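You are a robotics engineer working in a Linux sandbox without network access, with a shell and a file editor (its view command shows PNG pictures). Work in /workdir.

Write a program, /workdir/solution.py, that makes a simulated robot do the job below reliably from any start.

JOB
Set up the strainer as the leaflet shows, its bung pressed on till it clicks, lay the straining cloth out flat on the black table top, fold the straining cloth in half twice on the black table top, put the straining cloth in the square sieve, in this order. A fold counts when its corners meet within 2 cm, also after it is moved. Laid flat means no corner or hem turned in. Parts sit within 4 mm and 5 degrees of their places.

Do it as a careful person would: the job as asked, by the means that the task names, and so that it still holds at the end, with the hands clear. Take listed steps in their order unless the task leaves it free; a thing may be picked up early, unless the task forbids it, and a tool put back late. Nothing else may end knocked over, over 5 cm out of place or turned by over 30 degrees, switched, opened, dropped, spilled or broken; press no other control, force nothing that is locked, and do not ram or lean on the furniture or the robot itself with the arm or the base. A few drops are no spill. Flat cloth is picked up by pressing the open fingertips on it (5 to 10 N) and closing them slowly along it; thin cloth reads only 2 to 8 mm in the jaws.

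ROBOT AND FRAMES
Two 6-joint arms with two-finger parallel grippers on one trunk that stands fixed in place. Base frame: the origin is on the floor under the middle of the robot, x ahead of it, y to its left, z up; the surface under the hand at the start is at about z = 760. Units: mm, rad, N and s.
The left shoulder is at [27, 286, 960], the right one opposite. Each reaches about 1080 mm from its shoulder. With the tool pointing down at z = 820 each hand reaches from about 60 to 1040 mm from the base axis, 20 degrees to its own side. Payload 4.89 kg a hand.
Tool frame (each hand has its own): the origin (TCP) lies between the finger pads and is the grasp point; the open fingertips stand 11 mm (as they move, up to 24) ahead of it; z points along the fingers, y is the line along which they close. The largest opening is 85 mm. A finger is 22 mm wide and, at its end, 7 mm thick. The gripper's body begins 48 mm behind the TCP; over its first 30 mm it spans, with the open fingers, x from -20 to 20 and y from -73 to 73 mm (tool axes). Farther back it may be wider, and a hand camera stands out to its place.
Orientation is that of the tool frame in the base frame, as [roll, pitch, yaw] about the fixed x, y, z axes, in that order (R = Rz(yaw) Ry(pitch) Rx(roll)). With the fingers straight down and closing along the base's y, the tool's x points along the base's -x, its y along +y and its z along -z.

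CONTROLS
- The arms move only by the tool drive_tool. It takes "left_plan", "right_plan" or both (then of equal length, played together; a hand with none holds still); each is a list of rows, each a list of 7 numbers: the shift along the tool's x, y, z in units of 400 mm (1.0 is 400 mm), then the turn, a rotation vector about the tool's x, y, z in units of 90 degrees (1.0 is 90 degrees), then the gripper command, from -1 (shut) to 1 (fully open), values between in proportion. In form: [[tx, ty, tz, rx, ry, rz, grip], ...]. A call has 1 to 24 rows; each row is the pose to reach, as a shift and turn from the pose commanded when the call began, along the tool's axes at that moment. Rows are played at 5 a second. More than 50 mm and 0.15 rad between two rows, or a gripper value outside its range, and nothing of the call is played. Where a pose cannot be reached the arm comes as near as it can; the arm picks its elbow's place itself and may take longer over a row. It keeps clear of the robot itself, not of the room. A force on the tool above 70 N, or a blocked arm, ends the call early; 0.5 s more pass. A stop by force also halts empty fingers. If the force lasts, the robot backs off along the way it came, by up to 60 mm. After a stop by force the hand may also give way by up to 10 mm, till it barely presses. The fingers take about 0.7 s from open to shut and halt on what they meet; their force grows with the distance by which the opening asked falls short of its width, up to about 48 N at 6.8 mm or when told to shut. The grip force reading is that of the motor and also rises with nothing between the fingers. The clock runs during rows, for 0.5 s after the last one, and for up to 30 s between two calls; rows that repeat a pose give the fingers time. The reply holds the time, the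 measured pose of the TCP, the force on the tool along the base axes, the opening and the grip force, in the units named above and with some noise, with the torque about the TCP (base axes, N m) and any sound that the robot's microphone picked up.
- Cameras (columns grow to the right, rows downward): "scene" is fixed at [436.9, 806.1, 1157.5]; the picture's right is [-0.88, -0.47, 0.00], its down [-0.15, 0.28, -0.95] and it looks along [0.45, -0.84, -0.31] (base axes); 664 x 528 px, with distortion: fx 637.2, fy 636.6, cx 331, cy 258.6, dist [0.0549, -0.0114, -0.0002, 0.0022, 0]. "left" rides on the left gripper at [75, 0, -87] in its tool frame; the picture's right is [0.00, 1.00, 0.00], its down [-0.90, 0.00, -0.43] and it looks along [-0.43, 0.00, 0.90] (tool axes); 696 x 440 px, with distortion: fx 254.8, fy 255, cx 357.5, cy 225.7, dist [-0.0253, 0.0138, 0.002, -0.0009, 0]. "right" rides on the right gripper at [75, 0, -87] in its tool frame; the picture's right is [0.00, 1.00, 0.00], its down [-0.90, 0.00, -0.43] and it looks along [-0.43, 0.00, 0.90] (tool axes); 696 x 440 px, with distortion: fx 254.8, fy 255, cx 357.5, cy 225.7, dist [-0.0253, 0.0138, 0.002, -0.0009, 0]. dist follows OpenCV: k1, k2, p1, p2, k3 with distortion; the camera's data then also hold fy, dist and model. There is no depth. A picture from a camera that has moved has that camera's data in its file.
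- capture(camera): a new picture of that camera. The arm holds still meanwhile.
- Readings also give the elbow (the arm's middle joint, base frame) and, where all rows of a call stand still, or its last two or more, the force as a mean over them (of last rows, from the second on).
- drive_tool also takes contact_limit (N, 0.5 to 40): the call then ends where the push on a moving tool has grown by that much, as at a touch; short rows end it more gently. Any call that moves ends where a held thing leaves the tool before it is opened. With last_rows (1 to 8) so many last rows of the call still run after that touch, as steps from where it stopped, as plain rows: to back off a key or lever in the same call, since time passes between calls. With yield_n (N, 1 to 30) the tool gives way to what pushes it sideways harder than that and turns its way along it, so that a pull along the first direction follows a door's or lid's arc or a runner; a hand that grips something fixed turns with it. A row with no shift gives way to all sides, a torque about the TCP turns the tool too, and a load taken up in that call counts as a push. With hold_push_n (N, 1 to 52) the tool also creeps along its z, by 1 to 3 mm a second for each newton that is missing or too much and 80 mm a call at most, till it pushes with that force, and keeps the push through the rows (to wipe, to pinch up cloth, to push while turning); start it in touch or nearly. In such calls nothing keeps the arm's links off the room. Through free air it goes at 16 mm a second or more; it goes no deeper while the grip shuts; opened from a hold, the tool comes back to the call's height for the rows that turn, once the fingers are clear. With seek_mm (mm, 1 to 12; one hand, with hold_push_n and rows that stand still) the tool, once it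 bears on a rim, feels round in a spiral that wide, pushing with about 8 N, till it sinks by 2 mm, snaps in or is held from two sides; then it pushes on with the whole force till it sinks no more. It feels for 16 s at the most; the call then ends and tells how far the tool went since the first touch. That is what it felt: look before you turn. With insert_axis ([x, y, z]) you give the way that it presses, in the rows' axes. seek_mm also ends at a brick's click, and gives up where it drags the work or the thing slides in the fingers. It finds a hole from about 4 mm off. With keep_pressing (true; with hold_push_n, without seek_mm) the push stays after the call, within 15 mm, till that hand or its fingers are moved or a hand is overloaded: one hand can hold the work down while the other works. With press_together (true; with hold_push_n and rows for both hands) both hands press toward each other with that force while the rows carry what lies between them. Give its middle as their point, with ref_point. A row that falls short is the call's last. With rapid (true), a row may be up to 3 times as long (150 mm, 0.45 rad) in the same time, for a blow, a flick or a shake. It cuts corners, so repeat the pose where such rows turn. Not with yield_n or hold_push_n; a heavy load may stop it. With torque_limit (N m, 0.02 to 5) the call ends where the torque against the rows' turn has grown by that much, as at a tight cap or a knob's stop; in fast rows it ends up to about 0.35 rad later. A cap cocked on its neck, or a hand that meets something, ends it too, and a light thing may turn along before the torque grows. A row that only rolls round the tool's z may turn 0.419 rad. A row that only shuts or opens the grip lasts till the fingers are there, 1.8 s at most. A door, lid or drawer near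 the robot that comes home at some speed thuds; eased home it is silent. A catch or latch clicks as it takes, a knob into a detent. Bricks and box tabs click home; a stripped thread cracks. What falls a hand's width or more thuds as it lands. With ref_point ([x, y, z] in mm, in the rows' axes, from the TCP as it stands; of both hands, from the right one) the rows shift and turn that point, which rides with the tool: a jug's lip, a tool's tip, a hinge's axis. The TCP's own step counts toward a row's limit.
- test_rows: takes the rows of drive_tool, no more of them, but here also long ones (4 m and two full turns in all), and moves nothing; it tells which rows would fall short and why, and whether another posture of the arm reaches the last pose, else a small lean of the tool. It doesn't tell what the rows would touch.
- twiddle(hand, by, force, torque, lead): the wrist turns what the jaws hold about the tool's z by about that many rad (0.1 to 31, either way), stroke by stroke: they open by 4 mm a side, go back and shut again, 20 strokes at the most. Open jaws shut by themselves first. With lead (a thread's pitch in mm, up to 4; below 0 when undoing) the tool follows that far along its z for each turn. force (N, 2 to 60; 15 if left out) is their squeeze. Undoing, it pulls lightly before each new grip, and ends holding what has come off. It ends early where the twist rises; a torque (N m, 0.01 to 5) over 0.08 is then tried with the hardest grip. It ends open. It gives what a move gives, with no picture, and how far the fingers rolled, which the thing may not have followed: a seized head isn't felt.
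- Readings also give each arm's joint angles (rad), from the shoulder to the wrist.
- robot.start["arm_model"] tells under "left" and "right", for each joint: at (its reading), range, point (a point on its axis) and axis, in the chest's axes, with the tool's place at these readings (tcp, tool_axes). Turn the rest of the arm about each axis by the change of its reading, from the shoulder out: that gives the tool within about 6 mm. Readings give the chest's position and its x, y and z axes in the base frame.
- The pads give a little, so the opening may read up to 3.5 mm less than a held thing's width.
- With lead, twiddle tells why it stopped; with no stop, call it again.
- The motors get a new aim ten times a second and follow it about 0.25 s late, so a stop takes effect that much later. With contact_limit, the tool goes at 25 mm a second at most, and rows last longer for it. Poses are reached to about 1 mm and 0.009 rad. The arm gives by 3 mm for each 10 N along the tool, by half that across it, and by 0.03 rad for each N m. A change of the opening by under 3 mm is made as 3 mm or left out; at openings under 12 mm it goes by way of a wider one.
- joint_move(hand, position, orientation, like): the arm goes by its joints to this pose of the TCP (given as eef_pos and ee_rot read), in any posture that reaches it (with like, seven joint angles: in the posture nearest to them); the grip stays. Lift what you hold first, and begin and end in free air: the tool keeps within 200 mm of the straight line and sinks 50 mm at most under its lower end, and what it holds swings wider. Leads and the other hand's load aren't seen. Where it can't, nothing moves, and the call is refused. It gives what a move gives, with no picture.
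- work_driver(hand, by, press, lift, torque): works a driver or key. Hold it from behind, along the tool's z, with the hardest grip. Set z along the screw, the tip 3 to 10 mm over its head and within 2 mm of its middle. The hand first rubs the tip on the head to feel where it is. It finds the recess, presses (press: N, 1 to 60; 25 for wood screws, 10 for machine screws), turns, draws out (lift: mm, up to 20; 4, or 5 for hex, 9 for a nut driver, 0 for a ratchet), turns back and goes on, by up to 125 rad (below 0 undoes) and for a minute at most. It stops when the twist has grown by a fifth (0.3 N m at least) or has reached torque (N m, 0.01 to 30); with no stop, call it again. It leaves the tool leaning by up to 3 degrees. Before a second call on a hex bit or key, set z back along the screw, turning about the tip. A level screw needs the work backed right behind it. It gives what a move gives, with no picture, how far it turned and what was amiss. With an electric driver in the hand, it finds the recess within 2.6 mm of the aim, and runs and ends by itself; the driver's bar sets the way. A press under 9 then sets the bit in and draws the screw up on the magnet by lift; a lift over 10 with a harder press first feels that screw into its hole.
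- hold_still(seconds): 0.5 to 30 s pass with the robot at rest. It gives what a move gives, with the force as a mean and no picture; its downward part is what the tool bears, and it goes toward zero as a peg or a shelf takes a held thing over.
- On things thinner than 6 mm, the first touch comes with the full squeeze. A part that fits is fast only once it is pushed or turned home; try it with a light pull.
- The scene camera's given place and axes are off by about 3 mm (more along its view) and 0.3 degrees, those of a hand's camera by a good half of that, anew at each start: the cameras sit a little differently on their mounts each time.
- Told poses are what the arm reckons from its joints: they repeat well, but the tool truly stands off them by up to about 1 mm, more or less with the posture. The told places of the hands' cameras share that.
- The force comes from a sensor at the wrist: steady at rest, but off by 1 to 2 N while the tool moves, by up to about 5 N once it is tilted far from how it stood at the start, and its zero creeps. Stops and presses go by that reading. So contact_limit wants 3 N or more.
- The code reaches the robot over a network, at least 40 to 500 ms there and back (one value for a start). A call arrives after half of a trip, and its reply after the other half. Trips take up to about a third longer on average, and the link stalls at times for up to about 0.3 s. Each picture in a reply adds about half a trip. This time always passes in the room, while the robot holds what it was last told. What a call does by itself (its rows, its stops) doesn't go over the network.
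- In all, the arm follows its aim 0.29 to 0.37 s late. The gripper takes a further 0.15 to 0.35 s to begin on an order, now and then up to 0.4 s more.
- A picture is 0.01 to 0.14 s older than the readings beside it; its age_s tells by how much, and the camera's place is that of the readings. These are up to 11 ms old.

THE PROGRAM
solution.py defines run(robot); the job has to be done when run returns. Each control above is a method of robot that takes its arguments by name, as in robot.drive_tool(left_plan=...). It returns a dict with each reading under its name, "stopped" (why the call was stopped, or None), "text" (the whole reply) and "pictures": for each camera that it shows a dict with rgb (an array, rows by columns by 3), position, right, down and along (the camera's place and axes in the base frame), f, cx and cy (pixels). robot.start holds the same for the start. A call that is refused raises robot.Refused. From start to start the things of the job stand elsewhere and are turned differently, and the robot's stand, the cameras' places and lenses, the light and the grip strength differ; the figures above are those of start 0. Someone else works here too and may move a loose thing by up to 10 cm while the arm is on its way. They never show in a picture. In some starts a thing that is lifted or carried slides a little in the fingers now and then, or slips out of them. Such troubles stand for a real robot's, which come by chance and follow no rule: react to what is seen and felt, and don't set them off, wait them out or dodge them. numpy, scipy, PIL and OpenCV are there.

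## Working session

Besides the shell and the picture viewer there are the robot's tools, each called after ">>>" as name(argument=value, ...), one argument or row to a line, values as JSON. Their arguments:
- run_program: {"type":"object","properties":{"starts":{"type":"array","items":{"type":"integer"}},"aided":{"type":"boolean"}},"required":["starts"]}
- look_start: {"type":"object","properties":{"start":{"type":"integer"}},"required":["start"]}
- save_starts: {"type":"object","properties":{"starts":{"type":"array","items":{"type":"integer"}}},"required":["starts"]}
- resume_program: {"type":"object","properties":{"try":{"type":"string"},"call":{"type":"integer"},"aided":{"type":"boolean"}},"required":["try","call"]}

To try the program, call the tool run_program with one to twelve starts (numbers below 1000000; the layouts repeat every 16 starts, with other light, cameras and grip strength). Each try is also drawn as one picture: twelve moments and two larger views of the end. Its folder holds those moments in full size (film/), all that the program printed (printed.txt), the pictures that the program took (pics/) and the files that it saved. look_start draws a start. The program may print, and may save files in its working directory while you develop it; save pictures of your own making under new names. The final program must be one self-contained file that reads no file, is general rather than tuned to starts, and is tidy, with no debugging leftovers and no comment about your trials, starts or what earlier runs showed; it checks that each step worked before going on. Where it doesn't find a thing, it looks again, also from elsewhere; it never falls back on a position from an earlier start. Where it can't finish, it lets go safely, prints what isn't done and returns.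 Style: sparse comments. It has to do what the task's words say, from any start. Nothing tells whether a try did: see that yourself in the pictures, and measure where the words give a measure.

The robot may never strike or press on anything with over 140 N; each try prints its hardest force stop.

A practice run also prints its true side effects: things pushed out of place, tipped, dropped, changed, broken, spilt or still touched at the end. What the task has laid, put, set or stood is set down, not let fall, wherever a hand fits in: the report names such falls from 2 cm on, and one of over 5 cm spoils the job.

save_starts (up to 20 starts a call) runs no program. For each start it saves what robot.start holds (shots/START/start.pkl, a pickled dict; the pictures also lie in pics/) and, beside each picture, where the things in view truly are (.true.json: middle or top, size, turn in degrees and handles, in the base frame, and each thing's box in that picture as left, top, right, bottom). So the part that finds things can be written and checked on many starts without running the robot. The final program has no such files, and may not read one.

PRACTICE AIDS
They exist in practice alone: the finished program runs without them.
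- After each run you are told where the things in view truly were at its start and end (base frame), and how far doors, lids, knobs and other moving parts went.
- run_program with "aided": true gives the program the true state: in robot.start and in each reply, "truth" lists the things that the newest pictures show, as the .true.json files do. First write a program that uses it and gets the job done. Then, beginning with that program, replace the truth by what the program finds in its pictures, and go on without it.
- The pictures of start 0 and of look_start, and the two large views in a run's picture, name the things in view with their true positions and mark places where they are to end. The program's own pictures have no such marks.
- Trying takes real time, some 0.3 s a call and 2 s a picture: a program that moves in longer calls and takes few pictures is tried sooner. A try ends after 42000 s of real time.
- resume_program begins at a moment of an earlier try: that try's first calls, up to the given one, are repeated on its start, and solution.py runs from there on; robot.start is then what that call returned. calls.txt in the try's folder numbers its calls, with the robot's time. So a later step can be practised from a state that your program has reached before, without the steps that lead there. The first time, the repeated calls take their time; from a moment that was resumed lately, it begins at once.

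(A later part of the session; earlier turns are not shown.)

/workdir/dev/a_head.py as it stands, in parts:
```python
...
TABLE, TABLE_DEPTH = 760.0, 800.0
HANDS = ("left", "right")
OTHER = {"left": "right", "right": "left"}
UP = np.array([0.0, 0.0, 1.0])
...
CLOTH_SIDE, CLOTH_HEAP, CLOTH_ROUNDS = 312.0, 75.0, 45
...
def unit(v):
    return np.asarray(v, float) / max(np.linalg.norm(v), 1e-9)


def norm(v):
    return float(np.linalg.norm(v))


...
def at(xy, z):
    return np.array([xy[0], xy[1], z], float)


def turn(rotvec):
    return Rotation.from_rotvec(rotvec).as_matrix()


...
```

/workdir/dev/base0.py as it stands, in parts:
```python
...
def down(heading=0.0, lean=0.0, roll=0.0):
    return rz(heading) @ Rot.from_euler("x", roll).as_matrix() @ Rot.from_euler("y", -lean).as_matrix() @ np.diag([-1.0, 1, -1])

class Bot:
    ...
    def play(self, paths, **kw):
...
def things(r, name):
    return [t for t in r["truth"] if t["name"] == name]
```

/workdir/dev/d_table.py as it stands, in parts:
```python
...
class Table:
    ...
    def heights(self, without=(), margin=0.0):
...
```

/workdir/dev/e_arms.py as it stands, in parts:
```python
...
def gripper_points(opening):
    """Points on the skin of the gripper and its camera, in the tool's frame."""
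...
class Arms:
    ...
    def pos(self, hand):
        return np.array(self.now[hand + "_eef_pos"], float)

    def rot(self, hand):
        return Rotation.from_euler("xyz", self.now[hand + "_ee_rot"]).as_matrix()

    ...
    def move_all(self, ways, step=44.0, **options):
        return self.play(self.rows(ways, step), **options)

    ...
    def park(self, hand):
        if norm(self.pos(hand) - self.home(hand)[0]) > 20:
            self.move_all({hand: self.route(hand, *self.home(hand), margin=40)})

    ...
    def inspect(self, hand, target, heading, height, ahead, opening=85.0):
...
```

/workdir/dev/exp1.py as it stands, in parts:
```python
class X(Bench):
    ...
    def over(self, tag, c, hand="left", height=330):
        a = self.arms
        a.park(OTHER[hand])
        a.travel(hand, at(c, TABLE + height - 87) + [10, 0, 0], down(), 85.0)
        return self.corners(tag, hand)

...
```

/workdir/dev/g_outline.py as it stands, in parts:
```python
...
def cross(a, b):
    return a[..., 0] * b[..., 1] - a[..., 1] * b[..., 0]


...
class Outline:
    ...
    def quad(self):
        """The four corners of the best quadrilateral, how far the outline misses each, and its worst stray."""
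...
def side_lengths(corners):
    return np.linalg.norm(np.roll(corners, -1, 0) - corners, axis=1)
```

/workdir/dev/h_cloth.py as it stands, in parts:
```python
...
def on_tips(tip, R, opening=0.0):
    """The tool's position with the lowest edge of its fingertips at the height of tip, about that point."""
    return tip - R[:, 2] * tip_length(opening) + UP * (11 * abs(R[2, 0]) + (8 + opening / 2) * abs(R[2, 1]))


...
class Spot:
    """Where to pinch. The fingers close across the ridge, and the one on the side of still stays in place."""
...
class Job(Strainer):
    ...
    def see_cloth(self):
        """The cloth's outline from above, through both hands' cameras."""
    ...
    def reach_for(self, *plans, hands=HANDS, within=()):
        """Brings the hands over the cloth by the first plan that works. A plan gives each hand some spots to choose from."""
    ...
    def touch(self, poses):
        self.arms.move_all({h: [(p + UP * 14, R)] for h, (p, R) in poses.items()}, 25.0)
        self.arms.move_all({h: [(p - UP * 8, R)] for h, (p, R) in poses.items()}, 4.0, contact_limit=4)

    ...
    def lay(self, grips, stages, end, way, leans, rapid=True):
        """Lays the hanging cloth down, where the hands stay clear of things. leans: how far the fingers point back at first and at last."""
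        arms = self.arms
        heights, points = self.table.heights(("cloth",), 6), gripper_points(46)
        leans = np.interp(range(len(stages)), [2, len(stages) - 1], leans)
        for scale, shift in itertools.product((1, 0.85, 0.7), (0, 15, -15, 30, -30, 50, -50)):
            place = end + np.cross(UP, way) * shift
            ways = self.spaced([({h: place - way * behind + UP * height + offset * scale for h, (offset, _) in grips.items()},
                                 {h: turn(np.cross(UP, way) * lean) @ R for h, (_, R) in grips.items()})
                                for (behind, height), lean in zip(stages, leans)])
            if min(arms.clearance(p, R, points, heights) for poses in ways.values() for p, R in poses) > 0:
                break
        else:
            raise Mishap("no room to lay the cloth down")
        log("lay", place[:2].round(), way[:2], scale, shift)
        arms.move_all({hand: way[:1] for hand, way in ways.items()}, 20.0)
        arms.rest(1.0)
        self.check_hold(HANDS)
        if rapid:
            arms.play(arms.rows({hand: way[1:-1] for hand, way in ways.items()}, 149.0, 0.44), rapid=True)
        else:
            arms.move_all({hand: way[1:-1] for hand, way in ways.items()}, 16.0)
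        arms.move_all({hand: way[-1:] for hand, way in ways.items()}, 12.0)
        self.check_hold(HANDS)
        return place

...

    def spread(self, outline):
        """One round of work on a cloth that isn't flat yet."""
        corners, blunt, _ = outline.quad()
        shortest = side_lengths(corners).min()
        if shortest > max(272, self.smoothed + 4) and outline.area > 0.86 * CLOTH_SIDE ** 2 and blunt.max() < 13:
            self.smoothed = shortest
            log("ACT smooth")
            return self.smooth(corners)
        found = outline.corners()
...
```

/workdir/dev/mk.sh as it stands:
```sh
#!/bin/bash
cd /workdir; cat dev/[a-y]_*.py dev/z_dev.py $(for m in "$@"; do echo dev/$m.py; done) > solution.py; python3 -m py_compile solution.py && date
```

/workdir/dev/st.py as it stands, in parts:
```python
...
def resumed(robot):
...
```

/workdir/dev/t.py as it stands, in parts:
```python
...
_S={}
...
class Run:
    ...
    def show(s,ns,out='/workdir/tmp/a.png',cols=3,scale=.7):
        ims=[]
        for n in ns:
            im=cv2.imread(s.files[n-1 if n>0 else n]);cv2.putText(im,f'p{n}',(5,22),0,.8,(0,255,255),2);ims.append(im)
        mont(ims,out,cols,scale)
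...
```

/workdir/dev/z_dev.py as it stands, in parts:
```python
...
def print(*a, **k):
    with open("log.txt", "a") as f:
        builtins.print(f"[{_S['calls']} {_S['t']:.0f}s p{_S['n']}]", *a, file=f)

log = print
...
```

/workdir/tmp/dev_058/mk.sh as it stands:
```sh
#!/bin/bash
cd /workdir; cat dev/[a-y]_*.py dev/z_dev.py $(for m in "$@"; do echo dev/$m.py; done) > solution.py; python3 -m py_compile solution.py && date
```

```bash
cd /workdir; dev/lg2 059 47 34; grep -h "out of reach\|fall short\|>>" runs/059_start47/log.txt | tail -12 | cut -c1-330
```

```text
== 47

141 p44 641,51 699,-25 730,62^ 581,173 o0.21 a0.22 |hem l618,164 r726,50 w1.9/3.0 sp193 away@523,133
162 p47 297,51 446,3 436,157 471,265 o0.44 a0.46 |pair r324,60 l475,233 w1.5/1.9 sp237 tow@239,133 !the left hand can't get there
189 p52 312,39 519,4 562,307 319,341 o0.72 a0.72 cut |pair r330,63 l336,308 w1.9/1.9 sp221 tow@239,133 !the left hand can't get there
216 p57 304,46 489,-3 559,298 323,326 o0.69 a0.69 cut |pair r330,68 l338,290 w3.0/1.9 sp200 tow@239,133 !the left hand can't get there
240 p60 312,59 385,25 523,299 316,322 o0.51 a0.51 |pair r382,58 l495,275 w1.9/1.9 sp221 away@523,133
260 p63 237,0 539,-22 542,292 232,280 o0.93 a0.95 cut S308/312/313/291 b7 s13 |smooth !plan [0] [('right', array([260.,  10.]), 0.0), ('left', array([519., 269.]), 0.0)] !plan [0] [('right', array([522.,   2.]), 0.0), ('left', array([252., 257.]), 0.0)]
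275 p65 233,-2 538,-20 543,292 229,281 o0.94 a0.96 cut S313/310/318/298 b6 s12 |smooth !plan [0] [('right', array([254.,   5.]), 0.0), ('left', array([521., 269.]), 0.0)] !plan [0] [('right', array([521.,   3.]), 0.0), ('left', array([249., 259.]), 0.0)]
290 p67 232,-2 539,-22 542,291 228,280 o0.94 a0.96 cut S314/310/320/297 b6 s10 |pair r530,5 l530,265 w1.5/1.9 sp236 away@523,133
310 p70 227,-26 534,-19 539,296 223,287 o1.0 a1.01 S312/314/317/310 b5 s6 |fold 1 r381,0 l379,268 w1.9/1.9 sp271 !no room to lay the cloth down
330 p73 418,66 452,68 456,382 400,376 o0.43 a0.43 |pair r479,94 l481,350 w1.9/2.2 sp221 away@523,133
350 p76 305,-19 494,-18 493,288 335,279 o0.73 a0.74 S238/319/217/315 b12 s12 |pair r526,1 l525,264 w1.5/1.9 sp239 away@523,133
370 p79 296,-24 481,-3 487,281 295,291 o0.74 a0.75 S233/288/242/316 b7 s12 |pair r307,1 l304,264 w1.5/0.0 !the fingers didn't get hold of the cloth
386 p81 283,-9 479,0 495,288 285,302 o0.76 a0.78 |pair r299,17 l303,272 w1.5/1.9 sp223 tow@239,133 !the left hand can't get there
413 p86 320,47 498,6 562,303 319,336 o0.71 a0.72 cut |pair l351,71 r481,39 w3.0/1.5 sp117 tow@239,133 !stopped in row 15 (left hand): the arm was blocked; the commanded pose is now the measured
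437 p89 222,239 275,91 495,41 394,167 o0.56 a0.57 |pair l261,94 r463,59 w1.9/1.5 sp223 tow@239,133 !the left hand can't get there
462 p92 470,390 332,291^ 338,61 492,85 o0.58 a0.59 |pair r475,115 l438,356 w1.9/2.2 sp228 away@523,103x1.0/-30.0 !Stopped: no success with the cloth. Not done: spread the cloth, fold it twice and put it i !Traceback (most recent call last): !    if _S["mishaps"] > _S.get("cap", 8): raise RuntimeError("dev cap") !RuntimeError: dev cap
== 34

199 p58 639,-157 704,-183 796,-110 562,-32 o0.35 a0.36 |hem r577,-40 l695,-21 w1.5/2.1 sp116 tow@284,-86
219 p61 515,-175 512,-86 405,43 290,-172 o0.41 a0.41 |pair r502,-150 l397,14 w1.5/1.5 sp364 away@568,-101x0.7/-15.0
240 p64 584,-270 351,-101 592,52 354,-101 o0.46 a0.46 |pair l377,-107 r557,-251 w2.1/2.1 sp201 tow@284,-86
264 p69 265,-227 277,54 449,95^ 273,43 o0.41 a0.41 cut |bulge r285,-207 l404,-68 w2.1/2.1 sp220 away@568,-86
284 p72 588,-210 387,5 408,59^ 397,-14 o0.37 a0.37 |hem l549,45 r574,-151 w1.5/2.4 sp206 away@568,-86
304 p75 578,-240^ 377,-46 413,94 397,-28 o0.4 a0.41 |pair l483,109 r402,-36 w0.3/2.1 !the fingers didn't get hold of the cloth
320 p77 560,-243^ 370,-49 412,103 388,-27 o0.41 a0.40 |hem l398,-42 r567,-199 w2.4/2.1 sp240 tow@284,-86
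342 p82 271,-241 268,48 489,34 283,51 o0.32 a0.31 cut |hem l290,30 r283,-208 w2.4/2.1 sp243 tow@284,-86
365 p87 274,-240 271,53 489,58 286,56 o0.33 a0.32 cut |pair r270,-193 l287,30 w3.3/3.9 sp209 tow@284,-86
385 p90 271,-230 296,55 510,70 295,44 o0.37 a0.35 |bulge l486,56 r308,38 w2.1/2.4 sp243 tow@284,-86
405 p93 467,-260^ 274,-218 281,52 283,-230 o0.3 a0.29 |bulge l310,-225 r442,-236 w2.4/2.1 sp216 tow@284,-86
428 p98 254,-213^ 257,58 497,49 273,57 o0.33 a0.32 cut |bulge r470,58 l304,54 w1.5/1.5 sp234 away@568,-86
449 p101 308,100 291,-208 580,-238 586,66 o0.91 a0.94 cut S301/308/288/312 b5 s10 |smooth !plan [0] [('right', array([ 310., -187.]), 0.0), ('left', array([567.,  50.]), 0.0)] !plan [0] [('right', array([ 566., -212.]), 0.0), ('left', array([326.,  78.]), 0.0)]
464 p103 306,103 288,-209 596,-229 602,71 o0.96 a0.99 cut S314/293/318/317 b13 s19 |smooth !plan [0] [('right', array([ 309., -190.]), 0.0), ('left', array([593.,  42.]), 0.0)] !plan [0] [('right', array([ 577., -206.]), 0.0), ('left', array([324.,  82.]), 0.0)]
482 p107 331,123 312,-190 621,-209 571,56^ o0.95 a0.97 cut S316/241/319/316 b5 s53 |pair r326,-167 l341,97 w1.5/1.2 sp274 tow@284,-86
501 p110 265,70 304,-225 558,-259 559,53 o0.89 a0.91 cut S277/318/301/301 b10 s9 |smooth !plan [0] [('right', array([ 306., -210.]), 0.0), ('left', array([544.,  35.]), 0.0)] !plan [0] [('right', array([ 538., -236.]), 0.0), ('left', array([286.,  43.]), 0.0)] !Stopped: no success with the cloth. Not done: spread the cloth, fold it twice and put it i
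[468 1090s p92]    >> stops so far: 1
[469 1097s p92]    >> stops so far: 1
[470 1099s p92]    >> stops so far: 1
[472 1102s p93]    >> stops so far: 1
[473 1104s p93]    >> stops so far: 1
[474 1109s p93]    >> stops so far: 1
[475 1115s p93]    >> stops so far: 1
[476 1117s p93]    >> stops so far: 1
[477 1118s p93]    >> stops so far: 1
[478 1123s p93]    >> stops so far: 1
[479 1125s p93]    >> stops so far: 1
[480 1127s p93]    >> stops so far: 1
```

```bash
cd /workdir
sed -i "s/elif x.startswith(('corners','>>','ASSEM')): pass/elif x.startswith(('corners','>>','ASSEM','plan','Trace','if _S')): pass/" dev/lg2
ls runs | tail -60 | tr '\n' ' '; dev/py <<'E'
import re
rows=[]
for d in sorted(glob.glob('/workdir/runs/04[0135]_*')+glob.glob('/workdir/runs/059_*')):
    L=open(d+'/log.txt').read().split('\n');K=None;cur=None
    for l in L:
        m=re.match(r'\[(\d+) (\d+)s p(\d+)\] (.*)',l)
        if not m: continue
        x=m.group(4).strip();nums=lambda z:[float(v) for v in re.findall(r'-?\d+\.?\d*(?:e-?\d+)?',z)]
        if x.startswith('truth'): n=nums(x);K=np.array(n[:12]).reshape(4,3);op=n[13]
        elif x.startswith('quad'):
            if cur and 'span' in cur: cur['after']=op;rows.append(cur)
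            cur=dict(d=d[-11:],p=m.group(3),K=K,before=op)
        elif cur is not None:
            if x.startswith('ACT'): cur['act']=x[4:9]
            elif x.startswith('plan'): cur['pts']=[(float(b),float(c)) for a,b,c in re.findall(r"'(\w)\w+', array\(\[ *(-?\d+)\., *(-?\d+)\.\]",x)]
            elif x.startswith('pinched'): cur['w']=nums(x)
            elif x.startswith('span'): cur['span']=nums(x)[0]
            elif x.startswith('lay'): cur['lay']='away' if nums(x)[2]>0 else 'tow'
            elif x.startswith('the cloth'): cur['bad']=1
print(len(rows))
for r in rows:
    if 'pts' not in r or 'bad' in r or r.get('act','').startswith('fold'): continue
    if r['d'][:3] in('059',) or '059' in r['d']: continue
    ds=[np.linalg.norm(r['K'][:,:2]-p,axis=1) for p in r['pts']]
    print(r['d'],r['p'],r.get('act'),r['before'],'->',r['after'],[f"{d.argmin()}:{d.min():.0f}/{np.sort(d)[1]:.0f}" for d in ds],r['w'],round(r['span']),r.get('lay',''))
E
```

```text
032_start2 032_start5 032_start8 033_start10 033_start4 033_start6 033_start7 033_start8 033_start9 034_start17 035_start17 036_start17 037_start1 038_start9 039_start9 040_start9 041_start1 041_start11 041_start12 041_start13 041_start3 041_start5 042_start9 043_start10 043_start12 043_start13 043_start14 043_start3 043_start9 044_start17 044_start19 044_start21 044_start27 044_start28 044_start30 045_start0 045_start10 045_start12 045_start14 045_start3 045_start9 046_start9 047_start9 048_start9 049_start9 050_start9 051_start9 052_start9 053_start9 054_start9 055_start9 056_start9 057_start9 058_start9 059_start32 059_start34 059_start37 059_start44 059_start46 059_start47 120
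```

```bash
cd /workdir; dev/py <<'E'
# the fold's lay: which stage and point violates the clearance?
for lean in (0.1,0.7):
  for ap in (0,0.1,0.2):
    way=np.array([-1.,0,0]);R0=down(-np.pi/2)
    R=turn(np.cross(UP,[0,1,0])*ap)@turn(np.cross(UP,way)*lean)@R0
    p=on_tips(np.array([400,100,765.]),R);w=p+gripper_points(46)@R.T
    print(lean,ap,(w[:,2].min()-760).round(1))
E
sed -n 1,200p dev/b_view.py; grep -n "def persist" -A45 dev/f_strainer.py; grep -n "def recover" -A32 dev/f_strainer.py
```

```text
0.1 0 5.4
0.1 0.1 5.4
0.1 0.2 5.4
0.7 0 -7.2
0.7 0.1 -7.1
0.7 0.2 -6.9

# ---------------------------------------------------------------- pictures

class View:
    """A picture, its camera, and the pixels that the gripper doesn't hide."""

    def __init__(self, pic, opening=None, mount=None):
        self.rgb = np.ascontiguousarray(pic["rgb"])
        u, _, vt = np.linalg.svd(np.array([pic["right"], pic["down"], pic["along"]], float))
        self.told = np.array(pic["position"], float), u @ vt
        self.K = np.array([[pic["f"], 0, pic["cx"]], [0, pic.get("fy", pic["f"]), pic["cy"]], [0, 0, 1.0]])
        self.dist = np.array(pic.get("dist", np.zeros(5)), float)
        self.remount(np.zeros(6) if mount is None else mount)
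        self.clear = np.full(self.rgb.shape[:2], 255, np.uint8)
        self.clear[:3] = self.clear[-3:] = self.clear[:, :3] = self.clear[:, -3:] = 0
        if opening is not None:
            self.tool = self.told[1].T @ CAMERA_AXES
            self.tcp = self.told[0] - self.tool @ CAMERA_AT
            self.hide_gripper(opening)
        self.colour = self.balanced()
        self.grey = self.colour.mean(2)

    def remount(self, mount):
        """Applies the camera's mounting error: a shift and a turn in its own axes."""
        pos, axes = self.told
        self.pos, self.axes = pos + mount[:3] @ axes, turn(mount[3:]) @ axes

    def hide(self, points, margin=9):
        hull = cv2.convexHull(np.clip(self.project(points), -2000, 2000).astype(np.int32))
        cv2.fillConvexPoly(self.clear, hull, 0)
        cv2.polylines(self.clear, [hull], True, 0, 2 * margin)

    def hide_gripper(self, opening):
        w, tip = opening / 2, tip_length(opening)
        for s in (-1, 1):
            pad = box_corners((-11, 11), (s * w, s * (w + 8)), (tip, tip - 38))
            back = box_corners((-13, 13), (s * (w + 2), s * (w + 18)), (tip - 22, tip - 48))
            joint = box_corners((-18, 18), (s * (w + 2), s * (w + 34)), (tip - 44, tip - 52))
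            root = box_corners((-18, 18), (s * 10, s * 68), (-78,))
            for part in (pad, back, np.vstack([joint, root])):
                self.hide(self.tcp + part @ self.tool.T)
        self.hide(self.tcp + box_corners((-30, 25), (-30, 30), (-66, -90)) @ self.tool.T)
        if opening < 30:
            self.hide(self.tcp + box_corners((-18, 18), (-20, 20), (-26, -60)) @ self.tool.T)

    def balanced(self):
        """The picture with the table's grey made neutral."""
        img = self.rgb.astype(np.float32)
        px = cv2.blur(img, (5, 5))[::4, ::4][self.clear[::4, ::4] > 0] + 1
        ratio = np.log(px / px.mean(1, keepdims=True))
        level = px.mean(1)
        plain = (np.ptp(ratio, axis=1) < 0.45) & (level > 25) & (level < np.percentile(level, 70))
        cast = np.median(ratio[plain], axis=0) if plain.sum() > 50 else np.zeros(3)
        return img * np.exp(-cast).astype(np.float32)

    def project(self, points):
        c = (np.asarray(points, float) - self.pos) @ self.axes.T
        depth = np.maximum(c[..., 2], 1e-3)
        x, y = np.clip(c[..., 0] / depth, -4, 4), np.clip(c[..., 1] / depth, -4, 4)
        k1, k2, p1, p2, k3 = self.dist
        r2 = np.minimum(x * x + y * y, 3.2)
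        gain = 1 + r2 * (k1 + r2 * (k2 + r2 * k3))
        u = x * gain + 2 * p1 * x * y + p2 * (r2 + 2 * x * x)
        v = y * gain + p1 * (r2 + 2 * y * y) + 2 * p2 * x * y
        return np.stack([self.K[0, 0] * u + self.K[0, 2], self.K[1, 1] * v + self.K[1, 2]], -1)

    def rays(self, px):
        px = np.asarray(px, float)
        flat = cv2.undistortPoints(px.reshape(-1, 1, 2), self.K, self.dist).reshape(-1, 2)
        d = np.c_[flat, np.ones(len(flat))] @ self.axes
        return (d / np.linalg.norm(d, axis=1, keepdims=True)).reshape(*px.shape[:-1], 3)

    def on_plane(self, px, z):
        d = self.rays(px)
        return self.pos + d * ((z - self.pos[2]) / np.minimum(d[..., 2:], -1e-3))

    def pick(self, image, px):
        px = np.asarray(px, np.float32)
        flat = px if px.ndim == 3 else px.reshape(1, -1, 2)
        out = cv2.remap(image, flat[..., 0], flat[..., 1], cv2.INTER_LINEAR)
        return out if px.ndim == 3 else out[0]

    def sample(self, image, points):
        return self.pick(image, self.project(points))

    def sees(self, points):
        return self.sample(self.clear, points) > 250

    def tint(self, channel):
        """How far one colour stands above the other two, as a share of the brightness."""
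        img = cv2.GaussianBlur(self.colour, (0, 0), 0.7)
        return (img[..., channel] - np.delete(img, channel, 2).max(2)) / (img.max(2) + 15)


class Grid:
    """A raster over the table: rows run along x, columns along y."""

    def __init__(self, low, high, step):
        self.low, self.step = np.array(low[:2], float), step
        self.shape = tuple(int(n) for n in np.ceil((np.array(high[:2]) - self.low) / step))
        self.xy = self.low + step * np.stack(np.indices(self.shape), -1)

    def plane(self, z):
        return np.dstack([self.xy, np.full(self.shape, z)])

    def cell(self, xy):
        return (np.asarray(xy, float)[..., :2] - self.low) / self.step

    def place(self, cell):
        return self.low + self.step * np.asarray(cell, float)

    def value(self, image, xy, outside=0):
        cells = np.moveaxis(np.atleast_2d(self.cell(xy)), -1, 0)
        return ndimage.map_coordinates(image, cells, order=0, cval=outside)

    def polygon(self, corners):
        mask = np.zeros(self.shape, np.uint8)
        cv2.fillPoly(mask, [np.round(self.cell(corners)[:, ::-1] * 16).astype(np.int32)], 1, shift=4)
        return mask > 0


def blobs(mask, least):
    """The mask's connected parts of at least so many pixels, the largest first."""
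    count, labels, stats, _ = cv2.connectedComponentsWithStats(mask.astype(np.uint8))
    order = sorted(range(1, count), key=lambda i: -stats[i, cv2.CC_STAT_AREA])
    return [labels == i for i in order if stats[i, cv2.CC_STAT_AREA] >= least]


def disc(radius):
    return cv2.getStructuringElement(cv2.MORPH_ELLIPSE, (2 * int(radius) + 1,) * 2)


def morph(mask, how, radius):
    return cv2.morphologyEx(mask.astype(np.uint8), how, disc(radius)) > 0


def find_edges(view, image, points, outward, reach):
    """For outline points: where the image falls off most steeply going outward, within reach pixels."""
    px = view.project(points)
    normal = view.project(points + outward) - px
    along = view.project(points + np.cross(UP, outward)) - px
    along /= np.linalg.norm(along, axis=1, keepdims=True) + 1e-9
    normal -= along * (normal * along).sum(1, keepdims=True)
    normal /= np.linalg.norm(normal, axis=1, keepdims=True) + 1e-9
    steps = np.arange(-reach - 1, reach + 1.01, 0.25)
    line = px[:, None] + steps[:, None] * normal[:, None]
    profile = sum(view.pick(image, line + k * along[:, None]) for k in (-1.5, -0.5, 0.5, 1.5)) / 4
    fall = -ndimage.gaussian_filter1d(profile, 2.5, axis=1, order=1, mode="nearest") * 4
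    best = 4 + np.argmax(fall[:, 4:-4] * (1 - 0.4 * (steps[4:-4] / reach) ** 2), axis=1)
    rows = np.arange(len(px))
    for _ in range(3):
        best = np.clip(best + np.argmax([fall[rows, best + k] for k in (-1, 0, 1)], axis=0) - 1, 1, len(steps) - 2)
    a, b, c = (fall[rows, best + k] for k in (-1, 0, 1))
    offset = steps[best] + 0.25 * np.clip(0.5 * (a - c) / np.minimum(a - 2 * b + c, -1e-9), -1, 1)
    seen = view.pick(view.clear, line).min(1) > 250
    return px + offset[:, None] * normal, normal, np.where(seen, b, np.nan)


def fit_outline(views, images, outline, start, spread, least, reaches, mount=None):
    """Fits outline(pose, view) -> (points, outward) to the pictures; with mount, the camera's place too.

    Returns the pose, the mount, and the share of the visible outline that lies on an edge."""
    n = len(start)
    # The last unknown is the number of pixels by which blur widens the outline.
    prior = np.r_[start, [] if mount is None else np.zeros(6), 0.0]
    spread = np.r_[spread, [] if mount is None else [2.5, 2.5, 4.0, 0.004, 0.004, 0.004], 0.4]
    x, share = np.r_[start, [] if mount is None else mount, 0.0], 0.0

    def misses(x):
        out = []
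        for view, (px, normal, use) in zip(views, found):
            if mount is not None:
                view.remount(x[n:-1])
            out.append(((view.project(outline(x[:n], view)[0][use]) - px[use]) * normal[use]).sum(1))
        return np.concatenate(out) + x[-1]

    def cost(x):
        r = misses(x) / scale
        return np.r_[0.5 * np.sign(r) * np.sqrt(np.log1p(r * r)), (x - prior) / spread]

    for reach in reaches:
        found, visible = [], 0
        for view, image in zip(views, images):
            px, normal, strength = find_edges(view, image, *outline(x[:n], view), reach)
            found.append((px, normal, np.nan_to_num(strength) > least))
            visible += np.isfinite(strength).sum()
        if sum(use.sum() for _, _, use in found) < 15:
            return x[:n], x[n:-1], 0.0
        scale = max(0.3, reach / 6)
        x = least_squares(cost, x, x_scale=spread, max_nfev=25).x
        share = (np.abs(misses(x)) < 1.0).sum() / visible
    _S["grow"] = x[-1]
    return x[:n], x[n:-1], share
182:    def persist(self, what, step, tries):
183-        """Repeats a step till it reports that its work is done."""
184-        for _ in range(tries):
185-            try:
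186-                if self.pan_lost:
187-                    self.search_for_pan()
188-                    self.calibrate_on_pan()
189-                    self.pan_lost = False
190-                if step():
191-                    return
192-            except Mishap as mishap:
193-                print(f"{what}: {mishap}")
194-                self.pan_lost |= isinstance(mishap, PanMoved)
195-                self.recover()
196-                self.sighting = None
197-        raise GiveUp(f"no success with {what}")
198-
199-
200-class Strainer(Bench):
201-    """The leaflet's steps: bung, bars, sieve."""
202-
203-    def __init__(self, robot):
204-        super().__init__(robot)
205-        self.filled, self.misses, self.strays = set(), [], []
206-        self.pressed = False
207-
208-    def look_round(self):
209-        views = self.overview(np.random.uniform(-40, 40))
210-        self.note_loose_things(views)
211-        return views
212-
213-    def nearer_hand(self, p, reach=860):
214-        return "left" if norm((p[:3] - self.arms.base["left"])[:2]) < reach or p[1] > -60 else "right"
215-
216-    # ------------------------------------------------------------ bung
217-
218-    def measure_bung(self, hand, near):
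219-        """The bung's middle, the direction of its closed end, and a picture from above."""
220-        radial = bearing(near - self.arms.base[hand])
221-        views = [self.arms.inspect(hand, near, radial, 230, 100)]
222-        outline = red_blob(views[0], near)
223-        if outline is not None:
224-            near = views[0].on_plane(outline.mean(0), near[2])
225-        views.append(self.arms.inspect(hand, near, radial, 180, 0))
226-        found = fit_bung(views, near) or fit_bung(views[1:], near)
227-        if found is None:
157:    def recover(self):
158-        """After a mishap: sets down whatever a hand still holds, and lifts both hands clear."""
159-        arms = self.arms
160-        arms.rest()
161-        for hand in HANDS:
162-            try:
163-                if len(arms.load[hand]):
164-                    self.lead = arms.pos(hand) + arms.rot(hand) @ arms.load[hand].mean(0)
165-                if len(arms.load[hand]) and arms.width(hand) > 0.6 and arms.asked[hand] < arms.width(hand):
166-                    p, R = arms.pos(hand), arms.rot(hand)
167-                    load = arms.load[hand] @ R.T
168-                    middle, size, angle = cv2.minAreaRect(load[:, :2].astype(np.float32))
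169-                    spot, _ = self.free_spot(np.array(size) + 60, [np.radians(angle)], near=p, hands=(hand,))
170-                    self.set_down(hand, at(spot - middle, TABLE - load[:, 2].min()), R, arms.width(hand) + 16)
171-                    self.lead = spot
172-            except Mishap as mishap:
173-                print("while setting down:", mishap)
174-            arms.load[hand] = np.zeros((0, 3))
175-            try:
176-                if arms.asked[hand] < 14:
177-                    arms.jaws(hand, arms.width(hand) + 14)
178-                arms.move(hand, at(arms.pos(hand), max(arms.pos(hand)[2], TABLE + 150)), step=25.0)
179-            except Mishap as mishap:
180-                print("while lifting clear:", mishap)
181-
182-    def persist(self, what, step, tries):
183-        """Repeats a step till it reports that its work is done."""
184-        for _ in range(tries):
185-            try:
186-                if self.pan_lost:
187-                    self.search_for_pan()
188-                    self.calibrate_on_pan()
189-                    self.pan_lost = False
```

```bash
cd /workdir; awk '/ASSEMBLED/{f=1} f' runs/045_start9/log.txt | head -14 | cut -c1-200; dev/py <<'E'
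import re
rows=[]
for d in sorted(glob.glob('/workdir/runs/04[135]_*')):
    L=open(d+'/log.txt').read().split('\n');K=None;cur=None;print(d[-11:])
    for l in L:
        m=re.match(r'\[(\d+) (\d+)s p(\d+)\] (.*)',l)
        if not m: continue
        x=m.group(4).strip();nums=lambda z:[float(v) for v in re.findall(r'-?\d+\.?\d*(?:e-?\d+)?',z)]
        if x.startswith('truth'): n=nums(x);K=np.array(n[:12]).reshape(4,3);op=n[13]
        elif x.startswith('quad'): print(f" {op}",end='')
        elif x.startswith('ACT'): print(' '+x[4:10].split()[0][:4],end='')
        elif x.startswith('span'): print(f"({nums(x)[0]:.0f})",end='')
        elif x.startswith('the cloth'): print('!',end='')
    print()
E
```

```text
/041_start1
 0.28 cone 0.56 pair! 0.57 pair! 0.55 pair(181) 0.62 pair! 0.63 pair(267) 0.86 smoo 0.89 smoo 0.88 smoo
041_start11
 0.36 hem(116) 0.56 pair! 0.56 pair(208) 0.8 pair! 0.82 pair(273) 0.97 fold! 0.66 pair(377) 0.68 pair! 0.57 pair!
041_start12
 0.23 hem! 0.23 hem! 0.23 hem! 0.23 hem! 0.23 hem! 0.23 hem! 0.23 hem! 0.23 hem!
041_start13

/041_start3
 0.33 pair! 0.32 pair! 0.34 pair(271) 0.86 smoo 0.82 smoo 0.83 smoo 0.83 pair! 0.73 pair! 0.74 pair!
/041_start5
 0.34 pair! 0.38 pair! 0.39 pair! 0.56 pair! 0.33 pair(370) 0.75 pair! 0.72 pair! 0.69 pair! 0.64 hem(195)
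043_start10
 0.27 hem! 0.27 hem(109) 0.48 pair! 0.49 pair(247) 0.92 smoo 0.98 fold(274) 0.5 fold! 0.5 fold(108)!
043_start12
 0.23 hem!!!!!!!!
043_start13
 0.26 pair! 0.26 pair(141) 0.47 pair! 0.47 pair(239) 0.92 smoo 0.97 smoo 0.98 pair! 0.97 smoo 0.98 pair!
043_start14
 0.32 pair(279) 0.84 pair! 0.87 smoo 0.9 smoo 0.86 pair! 0.86 smoo 0.88 smoo 0.9 pair! 0.89 smoo
/043_start3
 0.33 pair(261) 0.91 smoo 0.93 pair(261) 0.86 pair! 0.33 cone 0.38 cone 0.35 cone 0.35 hem(91) 0.38 cone
/043_start9
 0.28 hem(103) 0.37 pair(230) 0.88 smoo 0.97 fold(275) 0.51 fold! 0.51 fold(115)! 0.27 tran! 0.27 tran!
/045_start0
 0.21 bulg hem(202) 0.63 pair(253) 0.78 pair(239) 0.81 pair(244) 0.71 pair(246) 0.6 pair(302) 0.49 pair(237) 0.63 pair(229) 0.68 pair(253) 0.81 pair(238) 0.75 pair(244)
045_start10
 0.27 hem! 0.27 hem! 0.27 bulg hem! 0.27 pair(139) 0.27 bulg hem! 0.3 bulg hem(288) 0.39 pair(289) 0.43 pair(237) 0.76 pair(217) 0.73 pair(236) 0.92 smoo
045_start12
 0.23 hem! 0.23 hem(193) 0.44 pair(251) 0.6 pair(252) 0.52 pair(284) 0.52 pair(262) 0.71 pair(232) 0.73 pair(251) 0.84 pair(266) 0.84 pair(251) 0.85 pair(255)
045_start14
 0.32 hem! 0.32 hem! 0.32 hem! 0.32 hem! 0.32 hem! 0.32 hem! 0.32 hem! 0.32 pair!
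/045_start3
 0.33 pair(248) 0.83 pair(252) 0.95 smoo 0.98 fold(270) 0.51 fold(109) 0.28 tran
/045_start9
 0.28 hem! 0.28 bulg hem(258) 0.41 pair(247) 0.85 pair(252) 0.95 smoo 0.94 pair(230) 0.97 smoo 0.96 pair(236) 0.93 smoo 0.97 smoo 0.97 pair(252)
```

```bash
cd /workdir; cat dev/st.py; cut -c1-200 dev/stdata.py; cat dev/m14.py dev/m9.py dev/m8.py dev/final.py; sed -n '255,266p' runs/059_start44/calls.txt | cut -c1-150; sed -n '360,368p' runs/059_start37/calls.txt | cut -c1-150
```

```text
import sys,base64,zlib,os
exec(open('/workdir/dev/t.py').read())
d='/workdir/runs/'+sys.argv[1]
if os.path.exists(d+'/state.pkl'): st=pickle.load(open(d+'/state.pkl','rb'))
else:
    r=Run(d);t=table_of(r);b=Bench.__new__(Bench);b.table=t
    tr={x['name']:x for m in r.meta for x in (m['truth'] or []) if 'centre' in x}
    yaw=lambda x:np.radians([v for k,v in x.items() if 'turn' in k or 'yaw' in k][0])
    pan=np.r_[tr['straining pan']['centre'][:2],yaw(tr['straining pan'])];b.set_pan(pan)
    b.note_loose_things([r[n] for n in range(1,5)])
    sv=np.r_[tr['square sieve']['centre'][:2],844.5,pan[2],0,0]
    st=dict(table=t.__dict__|{'grid':None},pan=pan,sieve=sv,mount={m['cam']:m['mount'] for m in r.meta})
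st['table']['leaflet']=st['table']['leaflet'].round()
open('/workdir/dev/stdata.py','w').write('''
def resumed(robot):
    import zlib, base64
    st = pickle.loads(zlib.decompress(base64.b64decode(%r)))
    job = Job(robot)
    job.table.__dict__.update(st["table"] | {"grid": job.table.grid})
    job.table.edge = job.table.grid.xy[job.table.top][:, 0].min() - 4
    job.pan, job.sieve, job.arms.mount = st["pan"], st["sieve"], st["mount"]
    job.table.mark("sieve", square(job.sieve, job.sieve[3], SIEVE_SIDE), job.sieve[2] - TABLE + 2)
    pickle.dump(st, open("state.pkl", "wb"))
    _S["cloth"] = True
    return job
''' % base64.b64encode(zlib.compress(pickle.dumps(st))))

def resumed(robot):
    import zlib, base64
    st = pickle.loads(zlib.decompress(base64.b64decode(b'eJzt3V+M5fd5FvAzdhxHlosKWqEIVbAUZC0I3ISENiQFnzqkbrOsCW4DKX+S9dpOxu3G69rrRLGIODdex2hBkBxHSNysQOoFAqlISCAk5FFBAkUiBNTeVWhV9QqJcgFSRVFVYq+Dgp2f35k
    job = Job(robot)
    job.table.__dict__.update(st["table"] | {"grid": job.table.grid})
    job.table.edge = job.table.grid.xy[job.table.top][:, 0].min() - 4
    job.pan, job.sieve, job.arms.mount = st["pan"], st["sieve"], st["mount"]
    job.table.mark("sieve", square(job.sieve, job.sieve[3], SIEVE_SIDE), job.sieve[2] - TABLE + 2)
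    pickle.dump(st, open("state.pkl", "wb"))
    _S["cloth"] = True
    return job

CLOTH_ROUNDS = 2
def main(robot):
    job = resumed(robot)
    job.folds, job.crease = 2, np.array([-1.0, 0, 0])
    job.table.things.pop("cloth", None); job.cloth = np.array([520.0, 60.0, TABLE])
    job.check_sieve()
    job.do_cloth()

def main(robot):
    job = resumed(robot)
    _S["rounds"] = 2; _S["cap"] = 1
    job.do_cloth()

CLOTH_ROUNDS = 16
import glob,re
s="".join(open(f).read() for f in sorted(glob.glob('/workdir/dev/[a-y]_*.py')))
s="\n".join(l for l in s.split("\n") if not re.match(r'\s*(log\(|peek\(|_S\[)',l))
assert "_S" not in re.sub(r"[A-Z]_S","",s), [l for l in s.split("\n") if re.search(r"\b_S\b",l)]
open('/workdir/solution.py','w').write(s); compile(s,'s','exec'); print(len(s.split("\n")),"lines; longest",max(map(len,s.split("\n"))))
255 550.7 s drive_tool
256 552.2 s drive_tool
257 554.1 s drive_tool
258 556.2 s drive_tool
259 557.8 s drive_tool
260 560.5 s drive_tool
261 560.8 s capture
262 561.2 s capture
263 562.1 s test_rows
264 564.8 s drive_tool
265 566.1 s drive_tool
266 568.0 s drive_tool
360 673.9 s drive_tool
361 675.6 s drive_tool
362 679.0 s drive_tool
363 679.1 s capture
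364 679.2 s capture
365 679.8 s test_rows
366 682.3 s drive_tool
367 683.5 s drive_tool
368 685.2 s drive_tool
```

```bash
cd /workdir; python3 - <<'E'
p='dev/h_cloth.py';s=open(p).read()
s=s.replace('''    def spread(self, outline):''','''    def iron(self, start, end, hold):
        """One hand holds the cloth down while the other wipes it outward, which turns back what is folded over."""
        arms = self.arms
        d = at(unit(end - start), 0)
        wiper = Spot(at(start, TABLE), np.cross(UP, d), 0.0)
        poses = self.reach_for([[wiper], [Spot(at(hold, TABLE), ridge, 0.0) for ridge in (d, np.cross(UP, d))]])
        self.touch(poses)
        shifts = np.r_[0, 0, 0, np.linspace(0, norm(end - start), int(norm(end - start) / 6) + 2)]
        arms.play({h: [(arms.pos(h) + d * x * (self.spots[h] is wiper), arms.rot(h), 0.0) for x in shifts] for h in HANDS}, hold_push_n=3)
        arms.move_all({h: [(arms.pos(h) + UP * 50,)] for h in HANDS}, 15.0)

    def spread(self, outline):''')
s=s.replace('''        heights, points = self.table.heights(("cloth",), 6), gripper_points(46)
''','''        heights, points = self.table.heights(("cloth",), 6), gripper_points(46)
        heights[heights <= TABLE] -= 20
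''')
open(p,'w').write(s)
E
cat > dev/m18.py <<'E'

def close(job, q, hand="left"):
    job.arms.park(OTHER[hand]); _S["tag"] = "close"
    job.arms.inspect(hand, at(q, TABLE), 0.0, 170, 70)

def look(job):
    o = job.see_cloth(); c, b, s = o.quad()
    log("quad", c.round().tolist(), side_lengths(c).round(), b.round(), round(s, 1), round(o.area / CLOTH_SIDE ** 2, 3), o.cut.mean())
    return o, c, b

def main(robot):
    job = resumed(robot)
    job.table.things.pop("cloth", None); job.cloth = np.array([520.0, 60.0, TABLE])
    EXP(job)
E
cat > dev/x.py <<'E'

def EXP(job):
    o, c, b = look(job)
    k = int(np.argmax(b)); d = unit(c[k] - c[k - 2])
    close(job, c[k] - d * 20)
    job.iron(c[k] - d * (2 * b[k] + 35), c[k] + d * 5, c[k - 2] + d * 60)
    close(job, c[k] - d * 20)
    o, c, b = look(job)
E
python3 dev/st.py 059_start44; dev/mk.sh stdata m18 x
```

```text
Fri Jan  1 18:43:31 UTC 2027
```

>>> resume_program(
  try="059_start44",
  call=262,
  aided=true,
)

```text
start 44: the program ran to its end; ended at 587 s after 13 calls; force stops 1, the hardest at 108 N; side effects: none; picture: runs/060_start44/film.png
truly, at the start (base frame, mm): straining pan middle [727.0, 451.0, 790.0], turned 103.0 degrees; support bar middle [528.0, -228.0, 781.0], turned -103.0 degrees; support bar middle [572.0, -239.0, 781.0], turned -103.0 degrees; support bar middle [617.0, -250.0, 781.0], turned -103.0 degrees; square sieve middle [807.0, -313.0, 786.0], turned 33.0 degrees; drain bung middle [527.0, 192.0, 772.0], turned -175.0 degrees; straining cloth middle [718.0, 46.0, 780.0], its own corners [[692.0, 30.0, 761.0], [756.0, -39.0, 761.0], [773.0, 38.0, 816.0], [611.0, 144.0, 761.0]], 23% lying open; black table top top [725.0, 100.0, 760.0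], turned 0.0 degrees; square sieve top [807.0, -313.0, 772.0], turned 33.0 degrees; sieve board middle [691.0, -268.0, 768.0], turned -103.0 degrees
truly, at the end (base frame, mm): straining pan middle [727.0, 452.0, 790.0], turned 102.0 degrees; support bar middle [660.0, 438.0, 803.0], turned -78.0 degrees; support bar middle [728.0, 452.0, 803.0], turned -78.0 degrees; support bar middle [796.0, 467.0, 803.0], turned -78.0 degrees; square sieve middle [730.0, 456.0, 827.0], turned 12.0 degrees; straining cloth middle [625.0, 323.0, 775.0], its own corners [[569.0, 496.0, 762.0], [548.0, 196.0, 762.0], [750.0, 236.0, 761.0], [634.0, 329.0, 767.0]], 39% lying open; black table top top [725.0, 100.0, 760.0], turned 0.0 degrees; square sieve top [730.0, 456.0, 813.0], turned 102.0 degrees; sieve board middle [691.0, -268.0, 768.0], turned -103.0 degrees; aluminium guide bar middle [750.0, 630.0, 769.0], turned -2.0 degrees; strainer leaflet middle [1027.0, 112.0, 893.0], turned -89.0 degrees
<run_path>.Mishap: stopped in row 8 (left hand): the force on the tool passed its limit at 108 N (the readings are from after the stop); the commanded pose is now the measured one
```

```bash
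cd /workdir; cat runs/060_start44/log.txt | cut -c1-260 | grep -v "^  File\|^    "; tail -14 runs/060_start44/calls.txt; ls runs/060_start44 runs/060_start44/pics; dev/py <<'E'
r=Run('060_start44');r.show(range(1,len(r)+1),cols=2,scale=.9)
E
```

```text
[2 563s p1]    truth [[317, 254, 761], [342, -55, 761], [654, -30, 761], [612, 266, 761]] 768.0 0.98 [310 313 298 295]
[3 563s p2]    truth [[317, 254, 761], [342, -55, 761], [654, -30, 761], [612, 266, 761]] 768.0 0.98 [310 313 298 295]
[3 563s p2] quad [[338.0, -54.0], [652.0, -32.0], [629.0, 281.0], [315.0, 260.0]] [316. 314. 314. 315.] [ 3.  3. 12.  6.] 14.0 1.012 0.0
[6 571s p3]    truth [[317, 254, 761], [342, -55, 761], [654, -30, 761], [612, 266, 761]] 768.0 0.98 [310 313 298 295]
[7 571s p3] plan [0] [('left', array([590., 237.]), 0.0), ('right', array([377.,  -9.]), 0.0)]
[13 587s p3]    >> stops so far: 1, the hardest at 108 N | stopped in row 8 (left hand): the force on the tool passed its limit at 108 N (the readings are from after the stop); the commanded pose is now the measured one
[13 587s p3] Traceback (most recent call last):
<run_path>.Mishap: stopped in row 8 (left hand): the force on the tool passed its limit at 108 N (the readings are from after the stop); the commanded pose is now the measured one

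262 561.2 s capture
263 563.2 s drive_tool
264 563.5 s capture
265 563.9 s capture
266 567.9 s drive_tool
267 570.7 s drive_tool
268 571.0 s capture
269 571.5 s test_rows
270 575.6 s drive_tool
271 576.8 s drive_tool
272 578.8 s drive_tool
273 582.6 s drive_tool
274 584.3 s drive_tool
275 586.7 s drive_tool
runs/060_start44:
calls.txt
film
film.png
log.txt
meta.pkl
pics
printed.txt
solution.py
state.pkl

runs/060_start44/pics:
307_right.json
307_right.png
309_left.json
309_left.png
310_right.json
310_right.png
314_left.json
314_left.png
```

View /workdir/tmp/a.png

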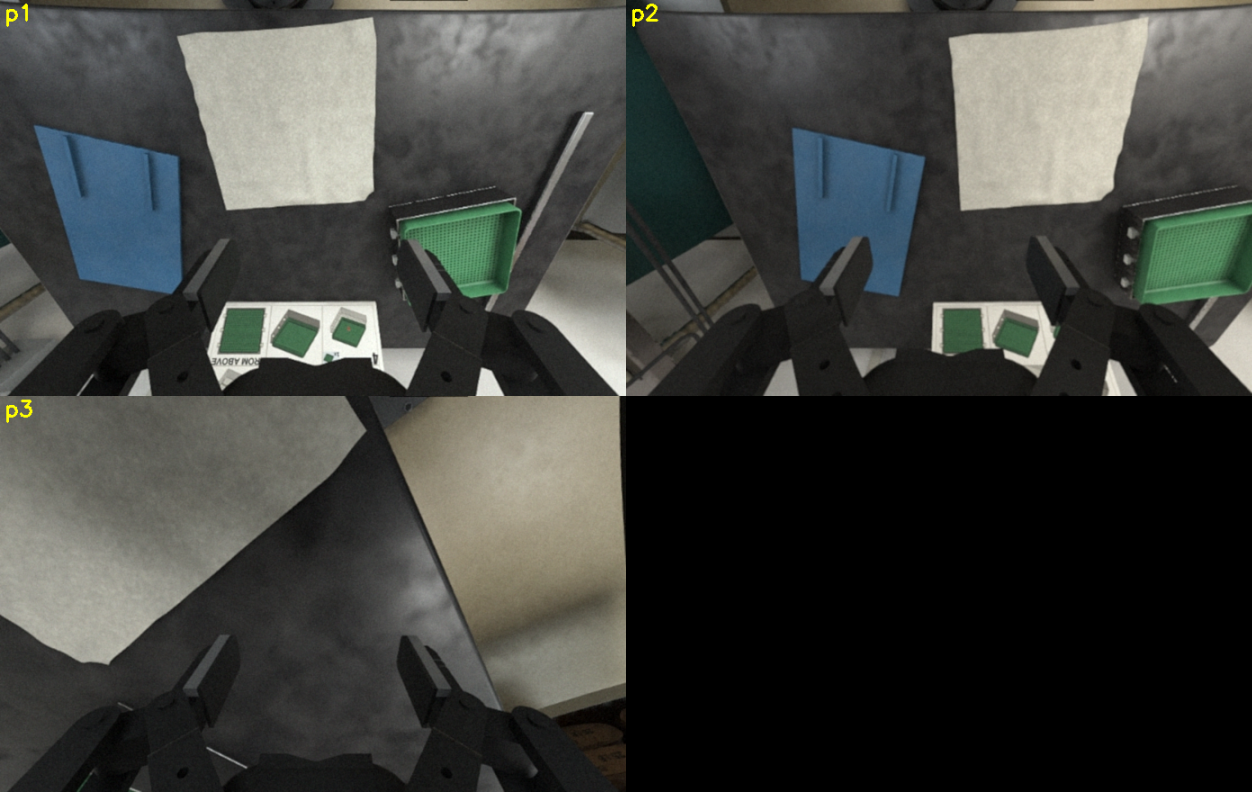

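```bash
cd /workdir; grep -A40 Traceback runs/060_start44/log.txt | grep "^    " | grep -v "\^\^" | cut -c1-200; ls runs/060_start44/film
```

```text
    main(Spy(robot))
    EXP(job)
    close(job, c[k] - d * 20)
    job.arms.park(OTHER[hand]); _S["tag"] = "close"
    self.move_all({hand: self.route(hand, *self.home(hand), margin=40)})
    return self.play(self.rows(ways, step), **options)
    raise (Slipped if "left the tool" in why else Mishap)(why)
00_0s.png
01_31s.png
02_55s.png
03_86s.png
04_114s.png
05_146s.png
06_182s.png
07_226s.png
08_286s.png
09_385s.png
10_486s.png
11_587s.png
```

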